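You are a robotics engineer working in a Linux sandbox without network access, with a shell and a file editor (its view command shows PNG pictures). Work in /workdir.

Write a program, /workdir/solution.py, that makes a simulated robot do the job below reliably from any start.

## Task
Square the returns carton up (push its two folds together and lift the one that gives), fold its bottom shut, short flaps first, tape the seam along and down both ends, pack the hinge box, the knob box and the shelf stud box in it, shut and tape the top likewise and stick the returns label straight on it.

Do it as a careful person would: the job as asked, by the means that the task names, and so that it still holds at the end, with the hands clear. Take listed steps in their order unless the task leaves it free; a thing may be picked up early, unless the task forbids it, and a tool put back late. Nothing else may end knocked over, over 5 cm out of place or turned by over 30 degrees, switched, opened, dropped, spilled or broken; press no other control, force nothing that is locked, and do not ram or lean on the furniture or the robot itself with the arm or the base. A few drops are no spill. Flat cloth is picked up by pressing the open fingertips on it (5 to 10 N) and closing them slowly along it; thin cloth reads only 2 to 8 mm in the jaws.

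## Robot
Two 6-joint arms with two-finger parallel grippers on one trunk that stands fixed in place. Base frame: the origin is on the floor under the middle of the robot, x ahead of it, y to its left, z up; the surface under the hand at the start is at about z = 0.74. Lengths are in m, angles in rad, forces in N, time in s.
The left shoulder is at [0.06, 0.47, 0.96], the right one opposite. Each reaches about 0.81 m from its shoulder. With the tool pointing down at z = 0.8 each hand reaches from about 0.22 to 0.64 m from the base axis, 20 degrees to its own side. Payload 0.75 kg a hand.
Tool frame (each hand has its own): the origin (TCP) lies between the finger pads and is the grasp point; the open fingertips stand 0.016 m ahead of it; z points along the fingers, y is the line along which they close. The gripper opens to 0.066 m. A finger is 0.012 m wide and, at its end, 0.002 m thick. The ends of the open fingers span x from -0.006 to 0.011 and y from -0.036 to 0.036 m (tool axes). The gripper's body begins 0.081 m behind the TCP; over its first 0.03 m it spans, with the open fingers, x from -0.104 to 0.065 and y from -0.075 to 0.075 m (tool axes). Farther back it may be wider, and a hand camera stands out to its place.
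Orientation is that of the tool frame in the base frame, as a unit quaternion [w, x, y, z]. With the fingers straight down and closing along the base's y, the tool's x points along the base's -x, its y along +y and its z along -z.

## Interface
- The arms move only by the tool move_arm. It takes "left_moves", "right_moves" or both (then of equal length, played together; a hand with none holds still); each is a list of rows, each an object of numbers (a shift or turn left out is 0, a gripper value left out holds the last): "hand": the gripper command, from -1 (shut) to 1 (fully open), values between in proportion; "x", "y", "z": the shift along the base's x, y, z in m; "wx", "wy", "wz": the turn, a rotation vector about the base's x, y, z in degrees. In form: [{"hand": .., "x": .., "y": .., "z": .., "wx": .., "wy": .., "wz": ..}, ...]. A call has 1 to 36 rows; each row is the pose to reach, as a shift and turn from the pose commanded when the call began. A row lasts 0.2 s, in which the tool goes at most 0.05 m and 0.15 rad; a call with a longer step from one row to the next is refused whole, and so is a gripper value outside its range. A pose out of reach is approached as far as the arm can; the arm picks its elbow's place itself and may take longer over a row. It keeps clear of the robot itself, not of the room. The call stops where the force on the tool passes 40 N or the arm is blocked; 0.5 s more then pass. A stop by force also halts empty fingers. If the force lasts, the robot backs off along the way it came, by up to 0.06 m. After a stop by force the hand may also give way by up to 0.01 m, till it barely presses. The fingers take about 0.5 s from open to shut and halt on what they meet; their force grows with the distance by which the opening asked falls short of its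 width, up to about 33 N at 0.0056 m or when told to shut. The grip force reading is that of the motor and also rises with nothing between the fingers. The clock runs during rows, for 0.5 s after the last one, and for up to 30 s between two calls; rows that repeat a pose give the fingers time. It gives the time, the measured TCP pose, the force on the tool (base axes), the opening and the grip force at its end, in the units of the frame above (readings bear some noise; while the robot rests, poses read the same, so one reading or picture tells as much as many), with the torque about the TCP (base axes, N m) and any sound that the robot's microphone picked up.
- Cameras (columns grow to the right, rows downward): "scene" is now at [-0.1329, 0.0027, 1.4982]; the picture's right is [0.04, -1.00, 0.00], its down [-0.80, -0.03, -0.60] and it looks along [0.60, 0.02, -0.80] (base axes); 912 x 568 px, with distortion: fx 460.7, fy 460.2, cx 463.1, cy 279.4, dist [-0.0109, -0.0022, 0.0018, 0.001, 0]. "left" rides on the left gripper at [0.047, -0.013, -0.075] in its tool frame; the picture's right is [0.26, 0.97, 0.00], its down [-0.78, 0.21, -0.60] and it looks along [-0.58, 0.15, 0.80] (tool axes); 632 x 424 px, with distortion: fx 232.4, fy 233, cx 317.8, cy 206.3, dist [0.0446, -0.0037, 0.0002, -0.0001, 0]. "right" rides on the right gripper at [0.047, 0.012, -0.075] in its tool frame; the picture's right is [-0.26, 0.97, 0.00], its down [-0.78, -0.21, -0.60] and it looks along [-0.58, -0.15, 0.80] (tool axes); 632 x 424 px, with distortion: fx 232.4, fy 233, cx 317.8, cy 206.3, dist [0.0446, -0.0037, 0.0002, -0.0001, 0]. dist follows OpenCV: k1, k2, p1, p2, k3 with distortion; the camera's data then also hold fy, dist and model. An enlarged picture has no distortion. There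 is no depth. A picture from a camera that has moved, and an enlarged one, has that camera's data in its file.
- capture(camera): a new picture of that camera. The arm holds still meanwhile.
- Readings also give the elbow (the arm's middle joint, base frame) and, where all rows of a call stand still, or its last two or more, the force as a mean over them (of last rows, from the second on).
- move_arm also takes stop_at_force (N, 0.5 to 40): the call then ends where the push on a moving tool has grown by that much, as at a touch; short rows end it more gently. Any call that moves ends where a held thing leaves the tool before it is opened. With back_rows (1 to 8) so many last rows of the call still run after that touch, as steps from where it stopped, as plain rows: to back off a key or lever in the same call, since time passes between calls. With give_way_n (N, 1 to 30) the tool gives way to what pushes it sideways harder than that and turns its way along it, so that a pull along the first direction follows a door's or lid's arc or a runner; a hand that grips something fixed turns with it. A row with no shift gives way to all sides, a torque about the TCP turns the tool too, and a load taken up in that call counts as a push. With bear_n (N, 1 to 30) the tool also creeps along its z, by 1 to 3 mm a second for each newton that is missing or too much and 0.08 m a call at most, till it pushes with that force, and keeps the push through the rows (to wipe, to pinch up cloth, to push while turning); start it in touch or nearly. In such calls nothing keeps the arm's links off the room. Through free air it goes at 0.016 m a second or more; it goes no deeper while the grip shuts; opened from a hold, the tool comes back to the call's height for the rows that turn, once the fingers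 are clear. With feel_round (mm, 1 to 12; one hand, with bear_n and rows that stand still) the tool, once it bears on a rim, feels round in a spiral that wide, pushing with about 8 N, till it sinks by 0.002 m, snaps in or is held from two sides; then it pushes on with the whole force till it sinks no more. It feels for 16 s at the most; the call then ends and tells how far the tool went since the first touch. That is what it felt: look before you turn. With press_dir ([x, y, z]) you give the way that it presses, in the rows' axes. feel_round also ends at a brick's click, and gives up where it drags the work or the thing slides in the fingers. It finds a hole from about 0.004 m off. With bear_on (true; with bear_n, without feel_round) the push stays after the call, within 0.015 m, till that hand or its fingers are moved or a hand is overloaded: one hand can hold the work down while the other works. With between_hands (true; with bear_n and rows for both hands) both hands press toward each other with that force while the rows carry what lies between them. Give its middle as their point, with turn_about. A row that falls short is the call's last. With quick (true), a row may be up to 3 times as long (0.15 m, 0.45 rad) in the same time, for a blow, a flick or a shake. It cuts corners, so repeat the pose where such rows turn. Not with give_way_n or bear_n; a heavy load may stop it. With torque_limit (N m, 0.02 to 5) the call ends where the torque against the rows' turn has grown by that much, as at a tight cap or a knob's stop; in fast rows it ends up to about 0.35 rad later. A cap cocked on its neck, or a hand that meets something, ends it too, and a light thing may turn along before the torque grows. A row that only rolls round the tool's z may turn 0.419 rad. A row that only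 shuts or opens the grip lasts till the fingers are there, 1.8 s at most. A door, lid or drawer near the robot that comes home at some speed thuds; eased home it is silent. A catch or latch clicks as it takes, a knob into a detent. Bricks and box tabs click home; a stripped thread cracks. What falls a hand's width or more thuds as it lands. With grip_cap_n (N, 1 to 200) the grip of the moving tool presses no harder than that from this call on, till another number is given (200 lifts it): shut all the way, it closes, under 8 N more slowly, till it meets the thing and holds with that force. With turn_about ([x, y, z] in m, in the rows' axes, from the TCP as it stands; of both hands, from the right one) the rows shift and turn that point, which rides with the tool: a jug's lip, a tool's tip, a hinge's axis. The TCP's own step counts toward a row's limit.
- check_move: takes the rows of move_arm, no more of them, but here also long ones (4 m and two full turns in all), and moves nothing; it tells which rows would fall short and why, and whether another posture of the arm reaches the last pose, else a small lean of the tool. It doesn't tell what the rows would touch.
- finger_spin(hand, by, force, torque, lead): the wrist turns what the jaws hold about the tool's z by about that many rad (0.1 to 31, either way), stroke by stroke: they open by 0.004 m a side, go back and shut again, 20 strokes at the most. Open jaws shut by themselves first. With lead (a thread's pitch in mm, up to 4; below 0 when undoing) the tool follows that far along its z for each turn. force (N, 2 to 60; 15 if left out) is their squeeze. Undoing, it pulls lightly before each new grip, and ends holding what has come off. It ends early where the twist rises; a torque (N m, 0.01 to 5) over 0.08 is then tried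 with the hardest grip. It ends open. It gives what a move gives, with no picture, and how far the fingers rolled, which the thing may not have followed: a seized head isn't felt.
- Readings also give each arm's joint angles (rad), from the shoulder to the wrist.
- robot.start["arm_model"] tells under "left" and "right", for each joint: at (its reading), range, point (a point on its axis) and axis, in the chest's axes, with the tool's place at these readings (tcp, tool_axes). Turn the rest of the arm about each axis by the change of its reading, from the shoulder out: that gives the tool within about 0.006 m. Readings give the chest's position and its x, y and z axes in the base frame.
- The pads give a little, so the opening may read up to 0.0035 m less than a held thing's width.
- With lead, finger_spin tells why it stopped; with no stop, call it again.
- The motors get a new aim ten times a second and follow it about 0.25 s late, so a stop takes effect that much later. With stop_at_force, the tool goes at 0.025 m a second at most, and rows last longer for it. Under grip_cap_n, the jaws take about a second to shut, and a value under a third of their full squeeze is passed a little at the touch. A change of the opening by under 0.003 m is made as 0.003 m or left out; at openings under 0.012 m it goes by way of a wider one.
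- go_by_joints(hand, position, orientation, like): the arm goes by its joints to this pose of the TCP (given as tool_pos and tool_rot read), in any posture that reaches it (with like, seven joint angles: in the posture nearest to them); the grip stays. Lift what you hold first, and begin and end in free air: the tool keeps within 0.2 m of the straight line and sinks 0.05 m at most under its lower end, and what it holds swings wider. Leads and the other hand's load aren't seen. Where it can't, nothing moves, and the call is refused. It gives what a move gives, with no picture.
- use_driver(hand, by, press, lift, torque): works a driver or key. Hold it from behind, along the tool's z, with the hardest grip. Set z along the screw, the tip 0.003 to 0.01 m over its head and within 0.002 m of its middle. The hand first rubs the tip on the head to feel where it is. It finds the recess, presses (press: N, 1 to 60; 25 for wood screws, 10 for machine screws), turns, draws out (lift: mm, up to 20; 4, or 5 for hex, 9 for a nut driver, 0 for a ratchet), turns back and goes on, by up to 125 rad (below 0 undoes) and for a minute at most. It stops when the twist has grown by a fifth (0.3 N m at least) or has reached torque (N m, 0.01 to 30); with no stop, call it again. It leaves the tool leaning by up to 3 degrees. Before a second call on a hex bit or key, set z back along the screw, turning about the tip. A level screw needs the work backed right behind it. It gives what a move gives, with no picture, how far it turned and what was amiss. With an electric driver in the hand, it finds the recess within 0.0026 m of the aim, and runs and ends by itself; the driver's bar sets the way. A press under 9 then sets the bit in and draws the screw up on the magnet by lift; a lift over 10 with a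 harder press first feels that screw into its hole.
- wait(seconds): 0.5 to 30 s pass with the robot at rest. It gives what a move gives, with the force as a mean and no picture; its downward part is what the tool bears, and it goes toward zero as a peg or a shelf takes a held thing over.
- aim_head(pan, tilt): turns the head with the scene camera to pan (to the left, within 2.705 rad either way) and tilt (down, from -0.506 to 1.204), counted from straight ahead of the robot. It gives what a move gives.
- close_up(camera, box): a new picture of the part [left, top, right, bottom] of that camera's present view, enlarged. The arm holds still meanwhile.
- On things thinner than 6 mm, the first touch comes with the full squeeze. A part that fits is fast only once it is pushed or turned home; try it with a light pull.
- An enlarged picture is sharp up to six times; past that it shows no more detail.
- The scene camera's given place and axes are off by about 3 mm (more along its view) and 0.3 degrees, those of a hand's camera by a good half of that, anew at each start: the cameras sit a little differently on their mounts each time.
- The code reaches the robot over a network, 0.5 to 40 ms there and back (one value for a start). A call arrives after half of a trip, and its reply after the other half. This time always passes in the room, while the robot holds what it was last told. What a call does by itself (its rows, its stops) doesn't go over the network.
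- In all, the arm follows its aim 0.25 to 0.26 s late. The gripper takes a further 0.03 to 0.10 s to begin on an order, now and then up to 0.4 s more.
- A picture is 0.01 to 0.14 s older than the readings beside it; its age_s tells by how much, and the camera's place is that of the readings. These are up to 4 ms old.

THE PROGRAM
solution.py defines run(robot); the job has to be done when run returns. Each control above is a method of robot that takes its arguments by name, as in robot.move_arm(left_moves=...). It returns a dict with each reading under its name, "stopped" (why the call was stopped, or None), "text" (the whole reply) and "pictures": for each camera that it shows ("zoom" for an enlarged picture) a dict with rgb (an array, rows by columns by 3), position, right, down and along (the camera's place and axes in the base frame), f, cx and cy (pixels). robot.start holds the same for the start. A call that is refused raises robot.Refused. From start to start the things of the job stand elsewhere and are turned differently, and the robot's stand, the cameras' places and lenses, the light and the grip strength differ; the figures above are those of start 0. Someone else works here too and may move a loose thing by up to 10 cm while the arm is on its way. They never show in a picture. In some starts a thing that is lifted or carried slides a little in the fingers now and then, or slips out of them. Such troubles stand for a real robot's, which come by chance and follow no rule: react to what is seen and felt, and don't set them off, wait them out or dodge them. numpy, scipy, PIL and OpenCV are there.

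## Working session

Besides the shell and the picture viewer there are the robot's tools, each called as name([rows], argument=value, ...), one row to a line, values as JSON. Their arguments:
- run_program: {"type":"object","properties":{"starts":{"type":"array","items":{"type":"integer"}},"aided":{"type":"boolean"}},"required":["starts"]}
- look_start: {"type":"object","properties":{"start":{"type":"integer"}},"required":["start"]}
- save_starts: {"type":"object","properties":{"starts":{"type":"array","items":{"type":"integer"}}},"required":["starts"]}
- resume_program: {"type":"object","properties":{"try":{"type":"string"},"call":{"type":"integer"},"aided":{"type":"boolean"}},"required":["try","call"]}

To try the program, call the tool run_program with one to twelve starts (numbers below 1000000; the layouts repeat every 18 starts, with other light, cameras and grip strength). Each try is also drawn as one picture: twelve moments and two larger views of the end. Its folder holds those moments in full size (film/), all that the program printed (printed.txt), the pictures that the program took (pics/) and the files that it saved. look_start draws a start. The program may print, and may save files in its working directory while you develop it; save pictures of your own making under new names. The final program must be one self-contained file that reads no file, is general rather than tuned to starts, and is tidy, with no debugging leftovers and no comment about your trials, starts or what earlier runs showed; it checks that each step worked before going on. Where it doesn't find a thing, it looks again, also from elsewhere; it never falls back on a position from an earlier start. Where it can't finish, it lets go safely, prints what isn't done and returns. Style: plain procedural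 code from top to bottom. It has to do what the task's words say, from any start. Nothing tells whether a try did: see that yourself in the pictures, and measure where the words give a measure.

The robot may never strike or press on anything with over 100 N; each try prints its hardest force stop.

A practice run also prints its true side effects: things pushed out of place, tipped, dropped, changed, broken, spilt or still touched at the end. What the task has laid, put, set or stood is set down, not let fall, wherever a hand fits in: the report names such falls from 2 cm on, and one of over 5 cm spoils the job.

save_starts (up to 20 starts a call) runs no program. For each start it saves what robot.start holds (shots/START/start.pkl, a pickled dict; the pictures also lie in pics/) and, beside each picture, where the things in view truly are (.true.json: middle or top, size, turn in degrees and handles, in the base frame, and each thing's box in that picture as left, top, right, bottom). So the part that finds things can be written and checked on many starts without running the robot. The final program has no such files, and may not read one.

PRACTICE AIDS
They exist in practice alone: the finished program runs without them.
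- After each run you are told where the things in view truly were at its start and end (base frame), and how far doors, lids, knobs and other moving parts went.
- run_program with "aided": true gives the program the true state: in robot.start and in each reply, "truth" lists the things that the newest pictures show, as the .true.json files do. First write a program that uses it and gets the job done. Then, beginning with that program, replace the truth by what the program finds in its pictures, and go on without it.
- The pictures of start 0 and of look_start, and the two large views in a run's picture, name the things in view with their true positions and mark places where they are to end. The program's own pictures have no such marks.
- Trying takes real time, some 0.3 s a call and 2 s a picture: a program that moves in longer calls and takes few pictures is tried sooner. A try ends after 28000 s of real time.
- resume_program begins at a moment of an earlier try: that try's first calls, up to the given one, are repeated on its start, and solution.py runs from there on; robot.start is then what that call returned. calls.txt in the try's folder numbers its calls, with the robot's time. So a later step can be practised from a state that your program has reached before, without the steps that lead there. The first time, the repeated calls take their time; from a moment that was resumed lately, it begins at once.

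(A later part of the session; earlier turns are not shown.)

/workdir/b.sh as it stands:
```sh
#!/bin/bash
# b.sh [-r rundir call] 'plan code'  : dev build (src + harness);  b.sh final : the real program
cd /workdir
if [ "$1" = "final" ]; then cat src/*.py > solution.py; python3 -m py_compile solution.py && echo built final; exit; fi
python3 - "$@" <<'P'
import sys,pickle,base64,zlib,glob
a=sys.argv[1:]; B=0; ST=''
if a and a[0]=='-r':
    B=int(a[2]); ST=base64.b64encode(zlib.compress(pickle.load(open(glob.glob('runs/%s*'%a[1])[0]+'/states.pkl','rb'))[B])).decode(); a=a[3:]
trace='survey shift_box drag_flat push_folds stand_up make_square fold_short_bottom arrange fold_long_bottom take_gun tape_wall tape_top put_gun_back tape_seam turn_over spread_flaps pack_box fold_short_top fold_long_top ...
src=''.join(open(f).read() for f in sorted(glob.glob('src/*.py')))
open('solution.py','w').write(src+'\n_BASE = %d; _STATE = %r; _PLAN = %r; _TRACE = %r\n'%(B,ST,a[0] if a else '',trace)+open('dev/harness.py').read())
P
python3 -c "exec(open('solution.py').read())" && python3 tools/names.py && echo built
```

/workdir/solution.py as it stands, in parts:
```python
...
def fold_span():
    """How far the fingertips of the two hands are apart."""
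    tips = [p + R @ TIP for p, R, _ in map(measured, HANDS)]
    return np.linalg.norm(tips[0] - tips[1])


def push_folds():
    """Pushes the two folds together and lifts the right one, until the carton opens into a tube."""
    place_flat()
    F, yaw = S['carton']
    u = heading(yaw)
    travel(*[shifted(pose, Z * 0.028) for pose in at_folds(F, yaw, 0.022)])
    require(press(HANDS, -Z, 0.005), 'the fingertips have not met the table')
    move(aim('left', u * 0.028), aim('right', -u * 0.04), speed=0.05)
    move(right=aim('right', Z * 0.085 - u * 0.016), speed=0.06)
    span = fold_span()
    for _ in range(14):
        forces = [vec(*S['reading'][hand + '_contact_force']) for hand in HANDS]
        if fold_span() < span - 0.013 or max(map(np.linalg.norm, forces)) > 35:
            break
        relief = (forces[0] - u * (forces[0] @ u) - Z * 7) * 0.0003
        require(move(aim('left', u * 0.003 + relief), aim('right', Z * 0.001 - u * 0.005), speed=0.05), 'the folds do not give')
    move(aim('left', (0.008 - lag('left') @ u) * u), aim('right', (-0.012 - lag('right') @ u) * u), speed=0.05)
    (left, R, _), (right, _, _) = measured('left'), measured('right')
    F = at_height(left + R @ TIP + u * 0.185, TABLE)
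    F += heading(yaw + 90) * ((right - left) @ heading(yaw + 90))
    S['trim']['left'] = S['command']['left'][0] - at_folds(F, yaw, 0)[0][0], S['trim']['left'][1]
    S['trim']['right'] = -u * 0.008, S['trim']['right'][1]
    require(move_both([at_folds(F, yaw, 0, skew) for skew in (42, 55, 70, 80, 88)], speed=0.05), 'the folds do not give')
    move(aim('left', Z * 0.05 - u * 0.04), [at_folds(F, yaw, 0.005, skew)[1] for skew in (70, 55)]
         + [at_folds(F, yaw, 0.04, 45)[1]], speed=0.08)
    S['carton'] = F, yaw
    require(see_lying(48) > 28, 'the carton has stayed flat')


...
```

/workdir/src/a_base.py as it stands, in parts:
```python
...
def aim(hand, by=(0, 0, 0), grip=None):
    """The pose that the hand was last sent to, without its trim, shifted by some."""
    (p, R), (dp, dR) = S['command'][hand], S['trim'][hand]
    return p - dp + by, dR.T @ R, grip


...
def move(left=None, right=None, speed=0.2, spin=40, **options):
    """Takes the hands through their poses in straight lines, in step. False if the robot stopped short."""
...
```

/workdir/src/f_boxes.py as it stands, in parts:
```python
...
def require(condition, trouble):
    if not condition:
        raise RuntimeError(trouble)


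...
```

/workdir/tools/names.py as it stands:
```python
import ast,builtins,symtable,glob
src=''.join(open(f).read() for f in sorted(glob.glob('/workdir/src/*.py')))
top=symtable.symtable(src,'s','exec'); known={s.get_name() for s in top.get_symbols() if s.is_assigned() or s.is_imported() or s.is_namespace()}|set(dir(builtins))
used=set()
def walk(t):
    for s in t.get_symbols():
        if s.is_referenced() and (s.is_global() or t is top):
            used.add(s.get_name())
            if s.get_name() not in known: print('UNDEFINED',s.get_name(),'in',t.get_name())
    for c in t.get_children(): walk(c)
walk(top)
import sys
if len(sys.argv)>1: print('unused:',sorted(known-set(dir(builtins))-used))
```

run_program(starts=[0], aided=true)

```text
start 0: the program ran to its end; ended at 138 s after 112 calls; force stops 1, the hardest at 40 N; side effects: rt carton right is still touched; rt carton back is still touched; rt carton left top is still touched; picture: runs/070_start0/film.png
truly, at the start (base frame, m): returns carton middle [0.375, -0.132, 0.742], turned -90.0 degrees; hinge box middle [0.338, 0.208, 0.759], turned -56.0 degrees; returns carton inside top [0.331, -0.133, 0.818], turned -90.0 degrees; knob box middle [0.325, 0.058, 0.759], turned 24.0 degrees; shelf stud box middle [0.531, 0.038, 0.754], turned 117.0 degrees; returns label middle [0.523, 0.204, 0.815], turned -117.0 degrees; returns carton left wall middle [0.375, -0.097, 0.748], turned to 2.0 degrees (shut 90.0, open 0.0); returns carton left bottom flap middle [0.29, -0.098, 0.748], turned to 0.0 degrees (shut 90.0, open 0.0); returns carton front bottom flap middle [0.287, -0.133, 0.742], turned to 0.0 degrees (shut 90.0, open 0.0); label feeder middle [0.546, 0.193,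 0.777], turned -117.0 degrees; returns carton left top flap middle [0.46, -0.097, 0.748], turned to 0.0 degrees (shut 90.0, open 0.0); returns carton front top flap middle [0.464, -0.132, 0.742], turned to 0.0 degrees (shut 90.0, open 0.0); returns carton back wall middle [0.376, -0.282, 0.751], turned to 178.0 degrees (shut 90.0, open 0.0); returns carton back bottom flap middle [0.288, -0.283, 0.751], turned to 0.0 degrees (shut 90.0, open 0.0); returns carton back top flap middle [0.465, -0.282, 0.751], turned to 0.0 degrees (shut 90.0, open 0.0)
truly, at the end (base frame, m): returns carton middle [0.376, -0.137, 0.744], turned -90.0 degrees; hinge box middle [0.337, 0.245, 0.759], turned -151.0 degrees; returns carton inside top [0.331, -0.135, 0.82], turned -90.0 degrees; knob box middle [0.294, 0.341, 0.759], turned -150.0 degrees; shelf stud box middle [0.593, 0.322, 0.754], turned 149.0 degrees; returns label middle [0.523, 0.204, 0.815], turned -117.0 degrees; returns carton left wall middle [0.376, -0.09, 0.783], turned to 29.5 degrees (shut 90.0, open 0.0); returns carton right wall middle [0.374, -0.312, 0.784], turned to 29.5 degrees (shut 90.0, open 0.0); returns carton left top flap middle [0.461, -0.091, 0.782], turned to 1.6 degrees (shut 90.0, open 0.0); returns carton back wall middle [0.375, -0.266, 0.824], turned to 150.5 degrees (shut 90.0, open 0.0); returns carton right top flap middle [0.459, -0.313, 0.784], turned to -0.0 degrees (shut 90.0, open 0.0); returns carton right bottom flap middle [0.289, -0.311, 0.784], turned to -0.0 degrees (shut 90.0, open 0.0); returns carton left bottom flap middle [0.291, -0.09, 0.783], turned to -0.0 degrees (shut 90.0, open 0.0); returns carton front top flap middle [0.464, -0.137, 0.744], turned to -0.0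 degrees (shut 90.0, open 0.0); returns carton back top flap middle [0.464, -0.266, 0.824], turned to -0.0 degrees (shut 90.0, open 0.0); returns carton back bottom flap middle [0.286, -0.265, 0.824], turned to -0.0 degrees (shut 90.0, open 0.0)
truly, parts that move: returns carton left wall turns from 90 (shut) to 0 (open) degrees: 2 at the start, 2 to 29.7 on the way, 29.5 at the end; returns carton left bottom flap turns from 90 (shut) to 0 (open) degrees: 0 at the start, 0 to 0 on the way, -0 at the end; returns carton front bottom flap turns from 90 (shut) to 0 (open) degrees: 0 at the start, 0 to 0 on the way, 0 at the end; returns carton left top flap turns from 90 (shut) to 0 (open) degrees: 0 at the start, 0 to 1.6 on the way, 1.6 at the end; returns carton front top flap turns from 90 (shut) to 0 (open) degrees: 0 at the start, 0 to 0 on the way, -0 at the end; returns carton back wall turns from 90 (shut) to 0 (open) degrees: 178 at the start, 150.3 to 178 on the way, 150.5 at the end; returns carton back bottom flap turns from 90 (shut) to 0 (open) degrees: 0 at the start, 0 to 0 on the way, -0 at the end; returns carton back top flap turns from 90 (shut) to 0 (open) degrees: 0 at the start, 0 to 0 on the way, -0 at the end
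ARK 98 shift_box t=122 real=110 no carton truth
   carton #99 [ 0.373 -0.215] -90.0 [] m0.95  no carton truth
   choose to_square [ 0.37 -0.21] -90 36
   carton #100 [ 0.373 -0.215] -90.0 [] m0.95  no carton truth
   choose to_square [ 0.37 -0.21] -90 36
    th2.0  #101 l[0.369 0.009 0.777] lag[ 4 -6  2] F[-1  3  1] o66 r[ 0.372 -0.431  0.791] lag[ 1  2 -9] F[0 0 1] o66
    th2.0  #102 l[0.375 0.004 0.779] lag[ 3 -6  2] F[-3  3  2] o66 r[ 0.374 -0.429  0.782] lag[ 1  2 -9] F[ 0 -1  2] o66
    th2.0  #103 l[0.375 0.003 0.772] lag[ 3 -5  2] F[-2  2  1] o66 r[ 0.373 -0.429  0.773] lag[ 1  2 -8] F[0 0 0] o66
    th2.0  #104 l[0.375 0.003 0.766] lag[ 3 -5  1] F[-2  2  2] o66 r[ 0.373 -0.429  0.767] lag[ 2  1 -8] F[ 0 -1  2] o66
    th2.0  #105 l[0.374 0.004 0.76 ] lag[ 3 -6  2] F[-2  3  2] o66 r[ 0.372 -0.428  0.76 ] lag[ 2  1 -7] F[0 0 2] o66
    th2.0  #106 l[0.376 0.002 0.758] lag[ 2 -4 -3] F[-4  5  6] o66 r[ 0.372 -0.429  0.758] lag[  2   1 -11] F[-6 -3 14] o65
    th2.0  #107 l[ 0.391 -0.018  0.759] lag[-13 -13  -3] F[-2 10  8] o66 r[ 0.383 -0.413  0.758] lag[ -8  25 -11] F[ -2 -16  14] o66
    th2.1  #108 l[ 0.391 -0.016  0.759] lag[-13 -14  -3] F[-4 19 16] o66 r[ 0.378 -0.4    0.832] lag[-3 29  1] F[ -1 -18   1] o66
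    th2.1  #109 l[ 0.391 -0.016  0.759] lag[-14 -17  -1] F[-4 16 14] o66 r[ 0.378 -0.4    0.833] lag[-3 33  0] F[ -1 -22   3] o66
    th2.1  #110 l[ 0.391 -0.016  0.759] lag[-16 -20   1] F[-4 18 14] o66 r[ 0.379 -0.399  0.835] lag[-5 37 -1] F[  0 -25   4] o66
   STOP #111 stopped in row 1 (right hand): the force on the tool passed its limit at 40 N (the readings are from after the stop); the commanded pose is now the measured one
    th29.7  #111 l[ 0.392 -0.016  0.76 ] lag[0 0 0] F[-3  3  5] o66 r[ 0.38  -0.389  0.836] lag[0 0 0] F[ 0 -3  0] o66
  File "<string>", line 1, in <module>
  File "solution.py", line 1490, in g
    r = f(*a, **k)
  File "solution.py", line 1298, in push_folds
    require(move(aim('left', u * 0.003 + relief), aim('right', Z * 0.001 - u * 0.005), speed=0.05), 'the folds do not give')
    ~~~~~~~^^^^^^^^^^^^^^^^^^^^^^^^^^^^^^^^^^^^^^^^^^^^^^^^^^^^^^^^^^^^^^^^^^^^^^^^^^^^^^^^^^^^^^^^^^^^^^^^^^^^^^^^^^^^^^^^^
  File "solution.py", line 1123, in require
    raise RuntimeError(trouble)
RuntimeError: the folds do not give

   at error #111 l[ 0.392 -0.016  0.76 ] lag[0 0 0] F[-3  3  5] o66 r[ 0.38  -0.389  0.836] lag[0 0 0] F[ 0 -3  0] o66
MARK 111 error t=138 real=125 O[ 0.375 -0.202  0.783] y-90.6 t[ 1. -0. -0.] th29.7
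```

```bash
cd /workdir && head -32 runs/070_start0/printed.txt | cut -c1-170; wc -l src/*
```

```text
   label [0.523 0.201] -27 err [-0. -3.] 0.1
   gun [ 0.502 -0.544] 10 err [ 2. -2.] -0.5 1
   hinge box #9 [0.339 0.206] -56 err [ 1. -2.] -0.0
   knob box #11 [0.327 0.055] 24 err [ 2. -3.] -0.1
   shelf stud box #13 [0.533 0.035] -64 err [ 2. -3.] -1.3
   carton #15 [ 0.374 -0.214] -90.4 [] m0.95  no carton truth
   carton #16 [ 0.373 -0.216] -90.1 [] m0.95  no carton truth
MARK 16 survey t=5 real=17 no carton truth
   hinge box #17 [0.339 0.205] -56 err [ 1. -3.] -0.3
   took hinge box -56 16 #28 l[0.338 0.196 0.806] lag[ 6 -6  8] F[ 0  2 -4] o51 r[ 0.285 -0.625  1.035] lag[-3  0 -5] F[ 3 -2  1] o66
      box-tip [ 18.   6. -11.] 2
   hinge box #40 [0.339 0.243] 29 err [ 2. -2.] -0.5
MARK 40 shift_box t=40 real=42 no carton truth
   knob box #41 [0.326 0.054] 23 err [ 1. -4.] -1.3
   took knob box 23 16 #52 l[0.325 0.056 0.804] lag[ 2 -9 16] F[ 0  0 -3] o45 r[ 0.284 -0.625  1.035] lag[-3  0 -5] F[ 3 -1  2] o66
      box-tip [ 1.  7. -8.] 2
   knob box #64 [0.295 0.34 ] 31 err [ 1. -1.] 1.1
MARK 64 shift_box t=76 real=73 no carton truth
   shelf stud box #65 [0.533 0.035] -63 err [ 2. -3.] -0.4
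   shelf stud box #75 [0.511 0.042] -62 err [ 2. -3.] 0.0
MARK 75 shift_box t=93 real=85 no carton truth
   shelf stud box #76 [0.511 0.042] -63 err [ 2. -3.] -1.1
   took shelf stud box -63 16 #86 l[0.506 0.031 0.792] lag[ 6 -6 27] F[ 0  0 -3] o41 r[ 0.284 -0.625  1.035] lag[-3  0 -5] F[ 2 -2  1] o66
      box-tip [ 16.   5. -10.] 2
   shelf stud box #98 [0.595 0.319] -33 err [ 2. -3.] -1.9
MARK 98 shift_box t=122 real=110 no carton truth
   carton #99 [ 0.373 -0.215] -90.0 [] m0.95  no carton truth
   choose to_square [ 0.37 -0.21] -90 36
   carton #100 [ 0.373 -0.215] -90.0 [] m0.95  no carton truth
   choose to_square [ 0.37 -0.21] -90 36
    th2.0  #101 l[0.369 0.009 0.777] lag[ 4 -6  2] F[-1  3  1] o66 r[ 0.372 -0.431  0.791] lag[ 1  2 -9] F[0 0 1] o66
    th2.0  #102 l[0.375 0.004 0.779] lag[ 3 -6  2] F[-3  3  2] o66 r[ 0.374 -0.429  0.782] lag[ 1  2 -9] F[ 0 -1  2] o66
  387 src/a_base.py
  299 src/b_vision.py
  194 src/c_poses.py
  112 src/d_places.py
  112 src/e_find.py
  136 src/f_boxes.py
  187 src/g_bottom.py
   11 src/z_run.py
 1438 total
```

View /workdir/runs/070_start0/film.png

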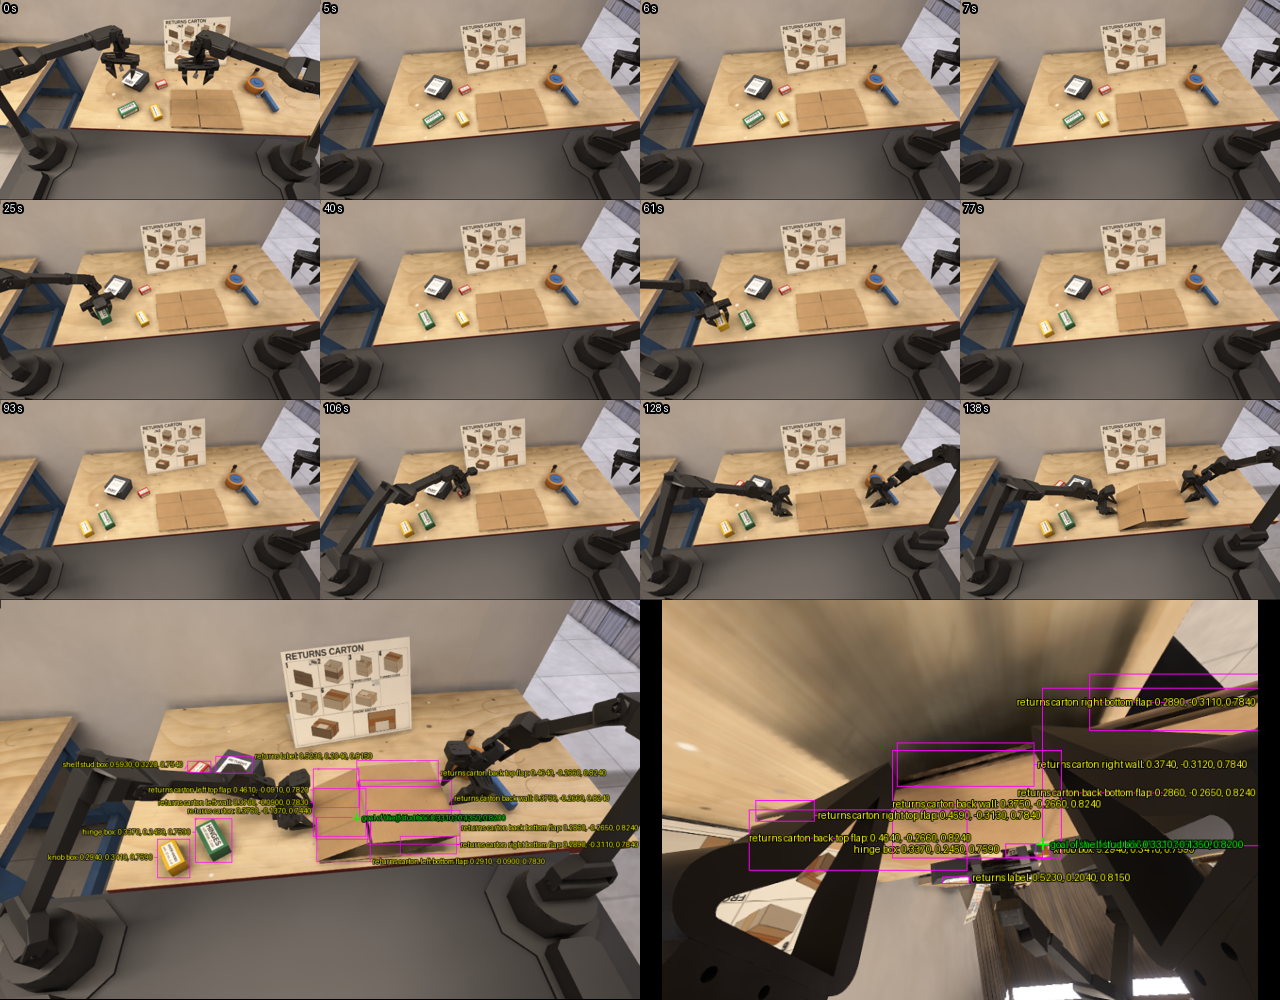

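```bash
cd /workdir && python3 - <<'E'
s=open('src/g_bottom.py').read()
s=s.replace('''        if fold_span() < span - 0.013 or max(map(np.linalg.norm, forces)) > 35:
            break
        relief = (forces[0] - u * (forces[0] @ u) - Z * 7) * 0.0003
        require(move(aim('left', u * 0.003 + relief), aim('right', Z * 0.001 - u * 0.005), speed=0.05), 'the folds do not give')
''','''        relief = (forces[0] - u * (forces[0] @ u) - Z * 7) * 0.0003
        if fold_span() < span - 0.01 or not move(aim('left', u * 0.002 + relief), aim('right', Z * 0.001 - u * 0.004),
                                                 speed=0.012):
            break
''').replace("for _ in range(14):\n        forces","for _ in range(20):\n        forces")
open('src/g_bottom.py','w').write(s)
E
./b.sh -r 070 98 'V["keep"]=1; V["verbose"]=2; push_folds(); V["verbose"]=0; stand_up(); make_square(); fold_short_bottom(); fold_long_bottom()'
```

```text
built
```

resume_program(try="070_start0", call=98, aided=true)

```text
start 0: the program ran to its end; ended at 274 s after 60 calls; force stops 1, the hardest at 44 N; side effects: none; picture: runs/071_start0/film.png
truly, at the start (base frame, m): returns carton middle [0.375, -0.132, 0.742], turned -90.0 degrees; hinge box middle [0.338, 0.208, 0.759], turned -56.0 degrees; returns carton inside top [0.331, -0.133, 0.818], turned -90.0 degrees; knob box middle [0.325, 0.058, 0.759], turned 24.0 degrees; shelf stud box middle [0.531, 0.038, 0.754], turned 117.0 degrees; returns label middle [0.523, 0.204, 0.815], turned -117.0 degrees; returns carton left wall middle [0.375, -0.097, 0.748], turned to 2.0 degrees (shut 90.0, open 0.0); returns carton left bottom flap middle [0.29, -0.098, 0.748], turned to 0.0 degrees (shut 90.0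, open 0.0); returns carton front bottom flap middle [0.287, -0.133, 0.742], turned to 0.0 degrees (shut 90.0, open 0.0); label feeder middle [0.546, 0.193, 0.777], turned -117.0 degrees; returns carton left top flap middle [0.46, -0.097, 0.748], turned to 0.0 degrees (shut 90.0, open 0.0); returns carton front top flap middle [0.464, -0.132, 0.742], turned to 0.0 degrees (shut 90.0, open 0.0); returns carton back wall middle [0.376, -0.282, 0.751], turned to 178.0 degrees (shut 90.0, open 0.0); returns carton back bottom flap middle [0.288, -0.283, 0.751], turned to 0.0 degrees (shut 90.0, open 0.0); returns carton back top flap middle [0.465, -0.282, 0.751], turned to 0.0 degrees (shut 90.0, open 0.0)
truly, at the end (base frame, m): returns carton middle [0.332, -0.109, 0.866], turned -44.0 degrees; hinge box middle [0.337, 0.245, 0.759], turned -151.0 degrees; knob box middle [0.294, 0.341, 0.759], turned -150.0 degrees; shelf stud box middle [0.593, 0.322, 0.754], turned 149.0 degrees; returns label middle [0.523, 0.204, 0.815], turned -117.0 degrees; returns carton front bottom flap middle [0.35, -0.09, 0.945], turned to 42.8 degrees (shut 90.0, open 0.0); returns carton back bottom flap middle [0.443, -0.003, 0.955], turned to -0.1 degrees (shut 90.0, open 0.0); returns carton right bottom flap middle [0.442, -0.106, 0.917], turned to 83.8 degrees (shut 90.0, open 0.0); returns carton left bottom flap middle [0.333, -0.006, 0.912], turned to 91.7 degrees (shut 90.0, open 0.0); returns carton back wall middle [0.443, -0.003, 0.866], turned to 92.6 degrees (shut 90.0, open 0.0); returns carton left wall middle [0.307, 0.022, 0.866], turned to 87.4 degrees (shut 90.0, open 0.0); returns carton front top flap middle [0.334, -0.106, 0.778], turned to 5.0 degrees (shut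 90.0, open 0.0); returns carton back top flap middle [0.443, -0.003, 0.778], turned to 1.3 degrees (shut 90.0, open 0.0); returns carton left top flap middle [0.307, 0.022, 0.781], turned to -0.4 degrees (shut 90.0, open 0.0); label feeder middle [0.546, 0.193, 0.777], turned -117.0 degrees; leaflet middle [0.803, -0.18, 0.873], turned -82.0 degrees
truly, parts that move: returns carton left wall turns from 90 (shut) to 0 (open) degrees: 2 at the start, 2 to 95.8 on the way, 87.4 at the end; returns carton left bottom flap turns from 90 (shut) to 0 (open) degrees: 0 at the start, -12.3 to 147.1 on the way, 91.7 at the end; returns carton front bottom flap turns from 90 (shut) to 0 (open) degrees: 0 at the start, -0.8 to 43.2 on the way, 42.8 at the end; returns carton left top flap turns from 90 (shut) to 0 (open) degrees: 0 at the start, -1.5 to 1.7 on the way, -0.4 at the end; returns carton front top flap turns from 90 (shut) to 0 (open) degrees: 0 at the start, 0 to 5.1 on the way, 5 at the end; returns carton back wall turns from 90 (shut) to 0 (open) degrees: 178 at the start, 84.2 to 178 on the way, 92.6 at the end; returns carton back bottom flap turns from 90 (shut) to 0 (open) degrees: 0 at the start, -8.2 to 8 on the way, -0.1 at the end; returns carton back top flap turns from 90 (shut) to 0 (open) degrees: 0 at the start, -0.4 to 5 on the way, 1.3 at the end
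10   0] F[5 2 5] o66 r[ 0.378 -0.386  0.837] lag[-2 11 -3] F[ 1 -7  1] o66
    th95.8  #111 l[ 0.383 -0.017  0.759] lag[-7 -7 -1] F[1 2 2] o66 r[ 0.377 -0.261  0.903] lag[ 1  5 -4] F[-1 -2  2] o66
    th35.2  #112 l[0.373 0.018 0.797] lag[ 2 -1 11] F[ 2 -4 -2] o66 r[ 0.375 -0.391  0.865] lag[ 4 -2 -6] F[-2  1  1] o66
   carton #113 [ 0.374 -0.182] -87.2 [37.] m0.97 err [ -0. -19.] -0.0  th35.2 
MARK 113 push_folds t=145 real=24 O[ 0.374 -0.163  0.787] y-87.1 t[ 1.  0. -0.] th35.2 
   carton #115 [ 0.374 -0.182] -87.2 [37.] m0.97 err [ -0. -19.] -0.1  th35.2 
   choose to_stand [ 0.37 -0.18] -90 40
   SHORT #121 right hand out of reach, approached as far as the arm can: row 1 (row 1: the arm can't take that pose from this posture; short by 0.0 m and 0.07 rad)
MARK 123 stand_up t=172 real=47 O[ 0.342 -0.159  0.866] y-80.0 t[-0. -0. -1.] th33.7 
   carton #124 [ 0.345 -0.165] -80.1 [35.  1.  1.  0. -1.] m0.99 err [ 3. -6.] -0.1  th33.7 
   choose to_fold_short [ 0.36 -0.09] -90 25
   carton #134 [ 0.348 -0.091] -88.9 [81.  4.  1. -0.  0.] m0.99  no carton truth
   carton #144 [ 0.356 -0.085] -90.3 [89.  2.  1.  1. -3.] m0.98  no carton truth
MARK 144 make_square t=218 real=95 no carton truth
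MARK 150 fold_short_bottom t=262 real=136 O[ 0.354 -0.078  0.866] y-90.0 t[-0. -0. -1.] th87.4 lb=92 rb=89 
   carton #151 [ 0.356 -0.08 ] -92.0 [ 2.  1. 91. 91.] m0.97 err [ 2. -2.] -2.0  th87.4 lb=92 rb=89 
   choose to_turn [ 0.39 -0.06] 0 28
   choose to_shut_bottom [ 0.38 -0.08] -10 30
   carton #156 [ 0.412 -0.053] -41.0 [ 1.  1. 89. 91.] m0.94 err [ 4. -4.] 0.0  th87.4 lb=92 rb=89 
   STOP #157 stopped in row 12 (right hand): the force on the tool passed its limit at 44 N (the readings are from after the stop); the commanded pose is now the measured one
  File "solution.py", line 1403, in arrange
    stroke(goal_yaw - yaw, over if abs(goal_yaw - yaw) > 30 else (O + goal) / 2, goal)
    ~~~~~~^^^^^^^^^^^^^^^^^^^^^^^^^^^^^^^^^^^^^^^^^^^^^^^^^^^^^^^^^^^^^^^^^^^^^^^^^^^^
  File "solution.py", line 1387, in stroke
    travel(*turning(O, yaw, normal, 0.022, shut))
    ~~~~~~^^^^^^^^^^^^^^^^^^^^^^^^^^^^^^^^^^^^^^^
  File "solution.py", line 349, in travel
    raise RuntimeError('an arm was stopped on its way')
RuntimeError: an arm was stopped on its way

   at error #157 l[0.457 0.016 1.022] lag[0 0 0] F[ 4 -4  1] o0 r[ 0.359 -0.123  0.996] lag[0 0 0] F[-1 -1 -2] o0
MARK 157 error t=274 real=152 O[ 0.387 -0.056  0.866] y-44.0 t[-0. -0. -1.] th87.4 fb=43 ft=5 lb=92 rb=84
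```

```bash
cd /workdir && ls && wc -l src/*.py dev/*.py
```

```text
__pycache__
b.sh
b_old.sh
dev
m.png
m2.png
o.sh
p.sh
pics
runs
shots
solution.py
src
start0
t1.py
tools
   387 src/a_base.py
   299 src/b_vision.py
   194 src/c_poses.py
   112 src/d_places.py
   112 src/e_find.py
   136 src/f_boxes.py
   187 src/g_bottom.py
    11 src/z_run.py
    56 dev/clib.py
     7 dev/e1.py
     8 dev/e10.py
    22 dev/e11.py
    19 dev/e12.py
    20 dev/e13.py
    21 dev/e14.py
    20 dev/e15.py
    11 dev/e16.py
    11 dev/e17.py
    19 dev/e18.py
    11 dev/e19.py
    10 dev/e2.py
    18 dev/e20.py
    15 dev/e21.py
    13 dev/e22.py
    13 dev/e23.py
     3 dev/e24.py
     9 dev/e25.py
    12 dev/e26.py
    10 dev/e27.py
     4 dev/e28.py
    16 dev/e29.py
    37 dev/e3.py
    11 dev/e30.py
     7 dev/e31.py
     6 dev/e32.py
    18 dev/e33.py
    24 dev/e34.py
    20 dev/e35.py
    23 dev/e36.py
     7 dev/e37.py
    33 dev/e38.py
     7 dev/e39.py
    35 dev/e4.py
     8 dev/e40.py
    12 dev/e41.py
    14 dev/e42.py
    15 dev/e43.py
    23 dev/e44.py
     9 dev/e45.py
    10 dev/e46.py
    28 dev/e5.py
    11 dev/e6.py
    31 dev/e7.py
    27 dev/e8.py
    22 dev/e9.py
    23 dev/g1.py
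    17 dev/g2.py
    37 dev/g3.py
    16 dev/g4.py
    15 dev/g5.py
    50 dev/glib.py
    93 dev/harness.py
    21 dev/harness_old.py
    16 dev/kin.py
   175 dev/lib0.py
    13 dev/mklay.py
    33 dev/pl1.py
    40 dev/pl2.py
    16 dev/pl3.py
     9 dev/s1.py
    20 dev/t.py
    30 dev/vt1.py
    12 dev/vt2.py
     7 dev/why.py
  2867 total
```

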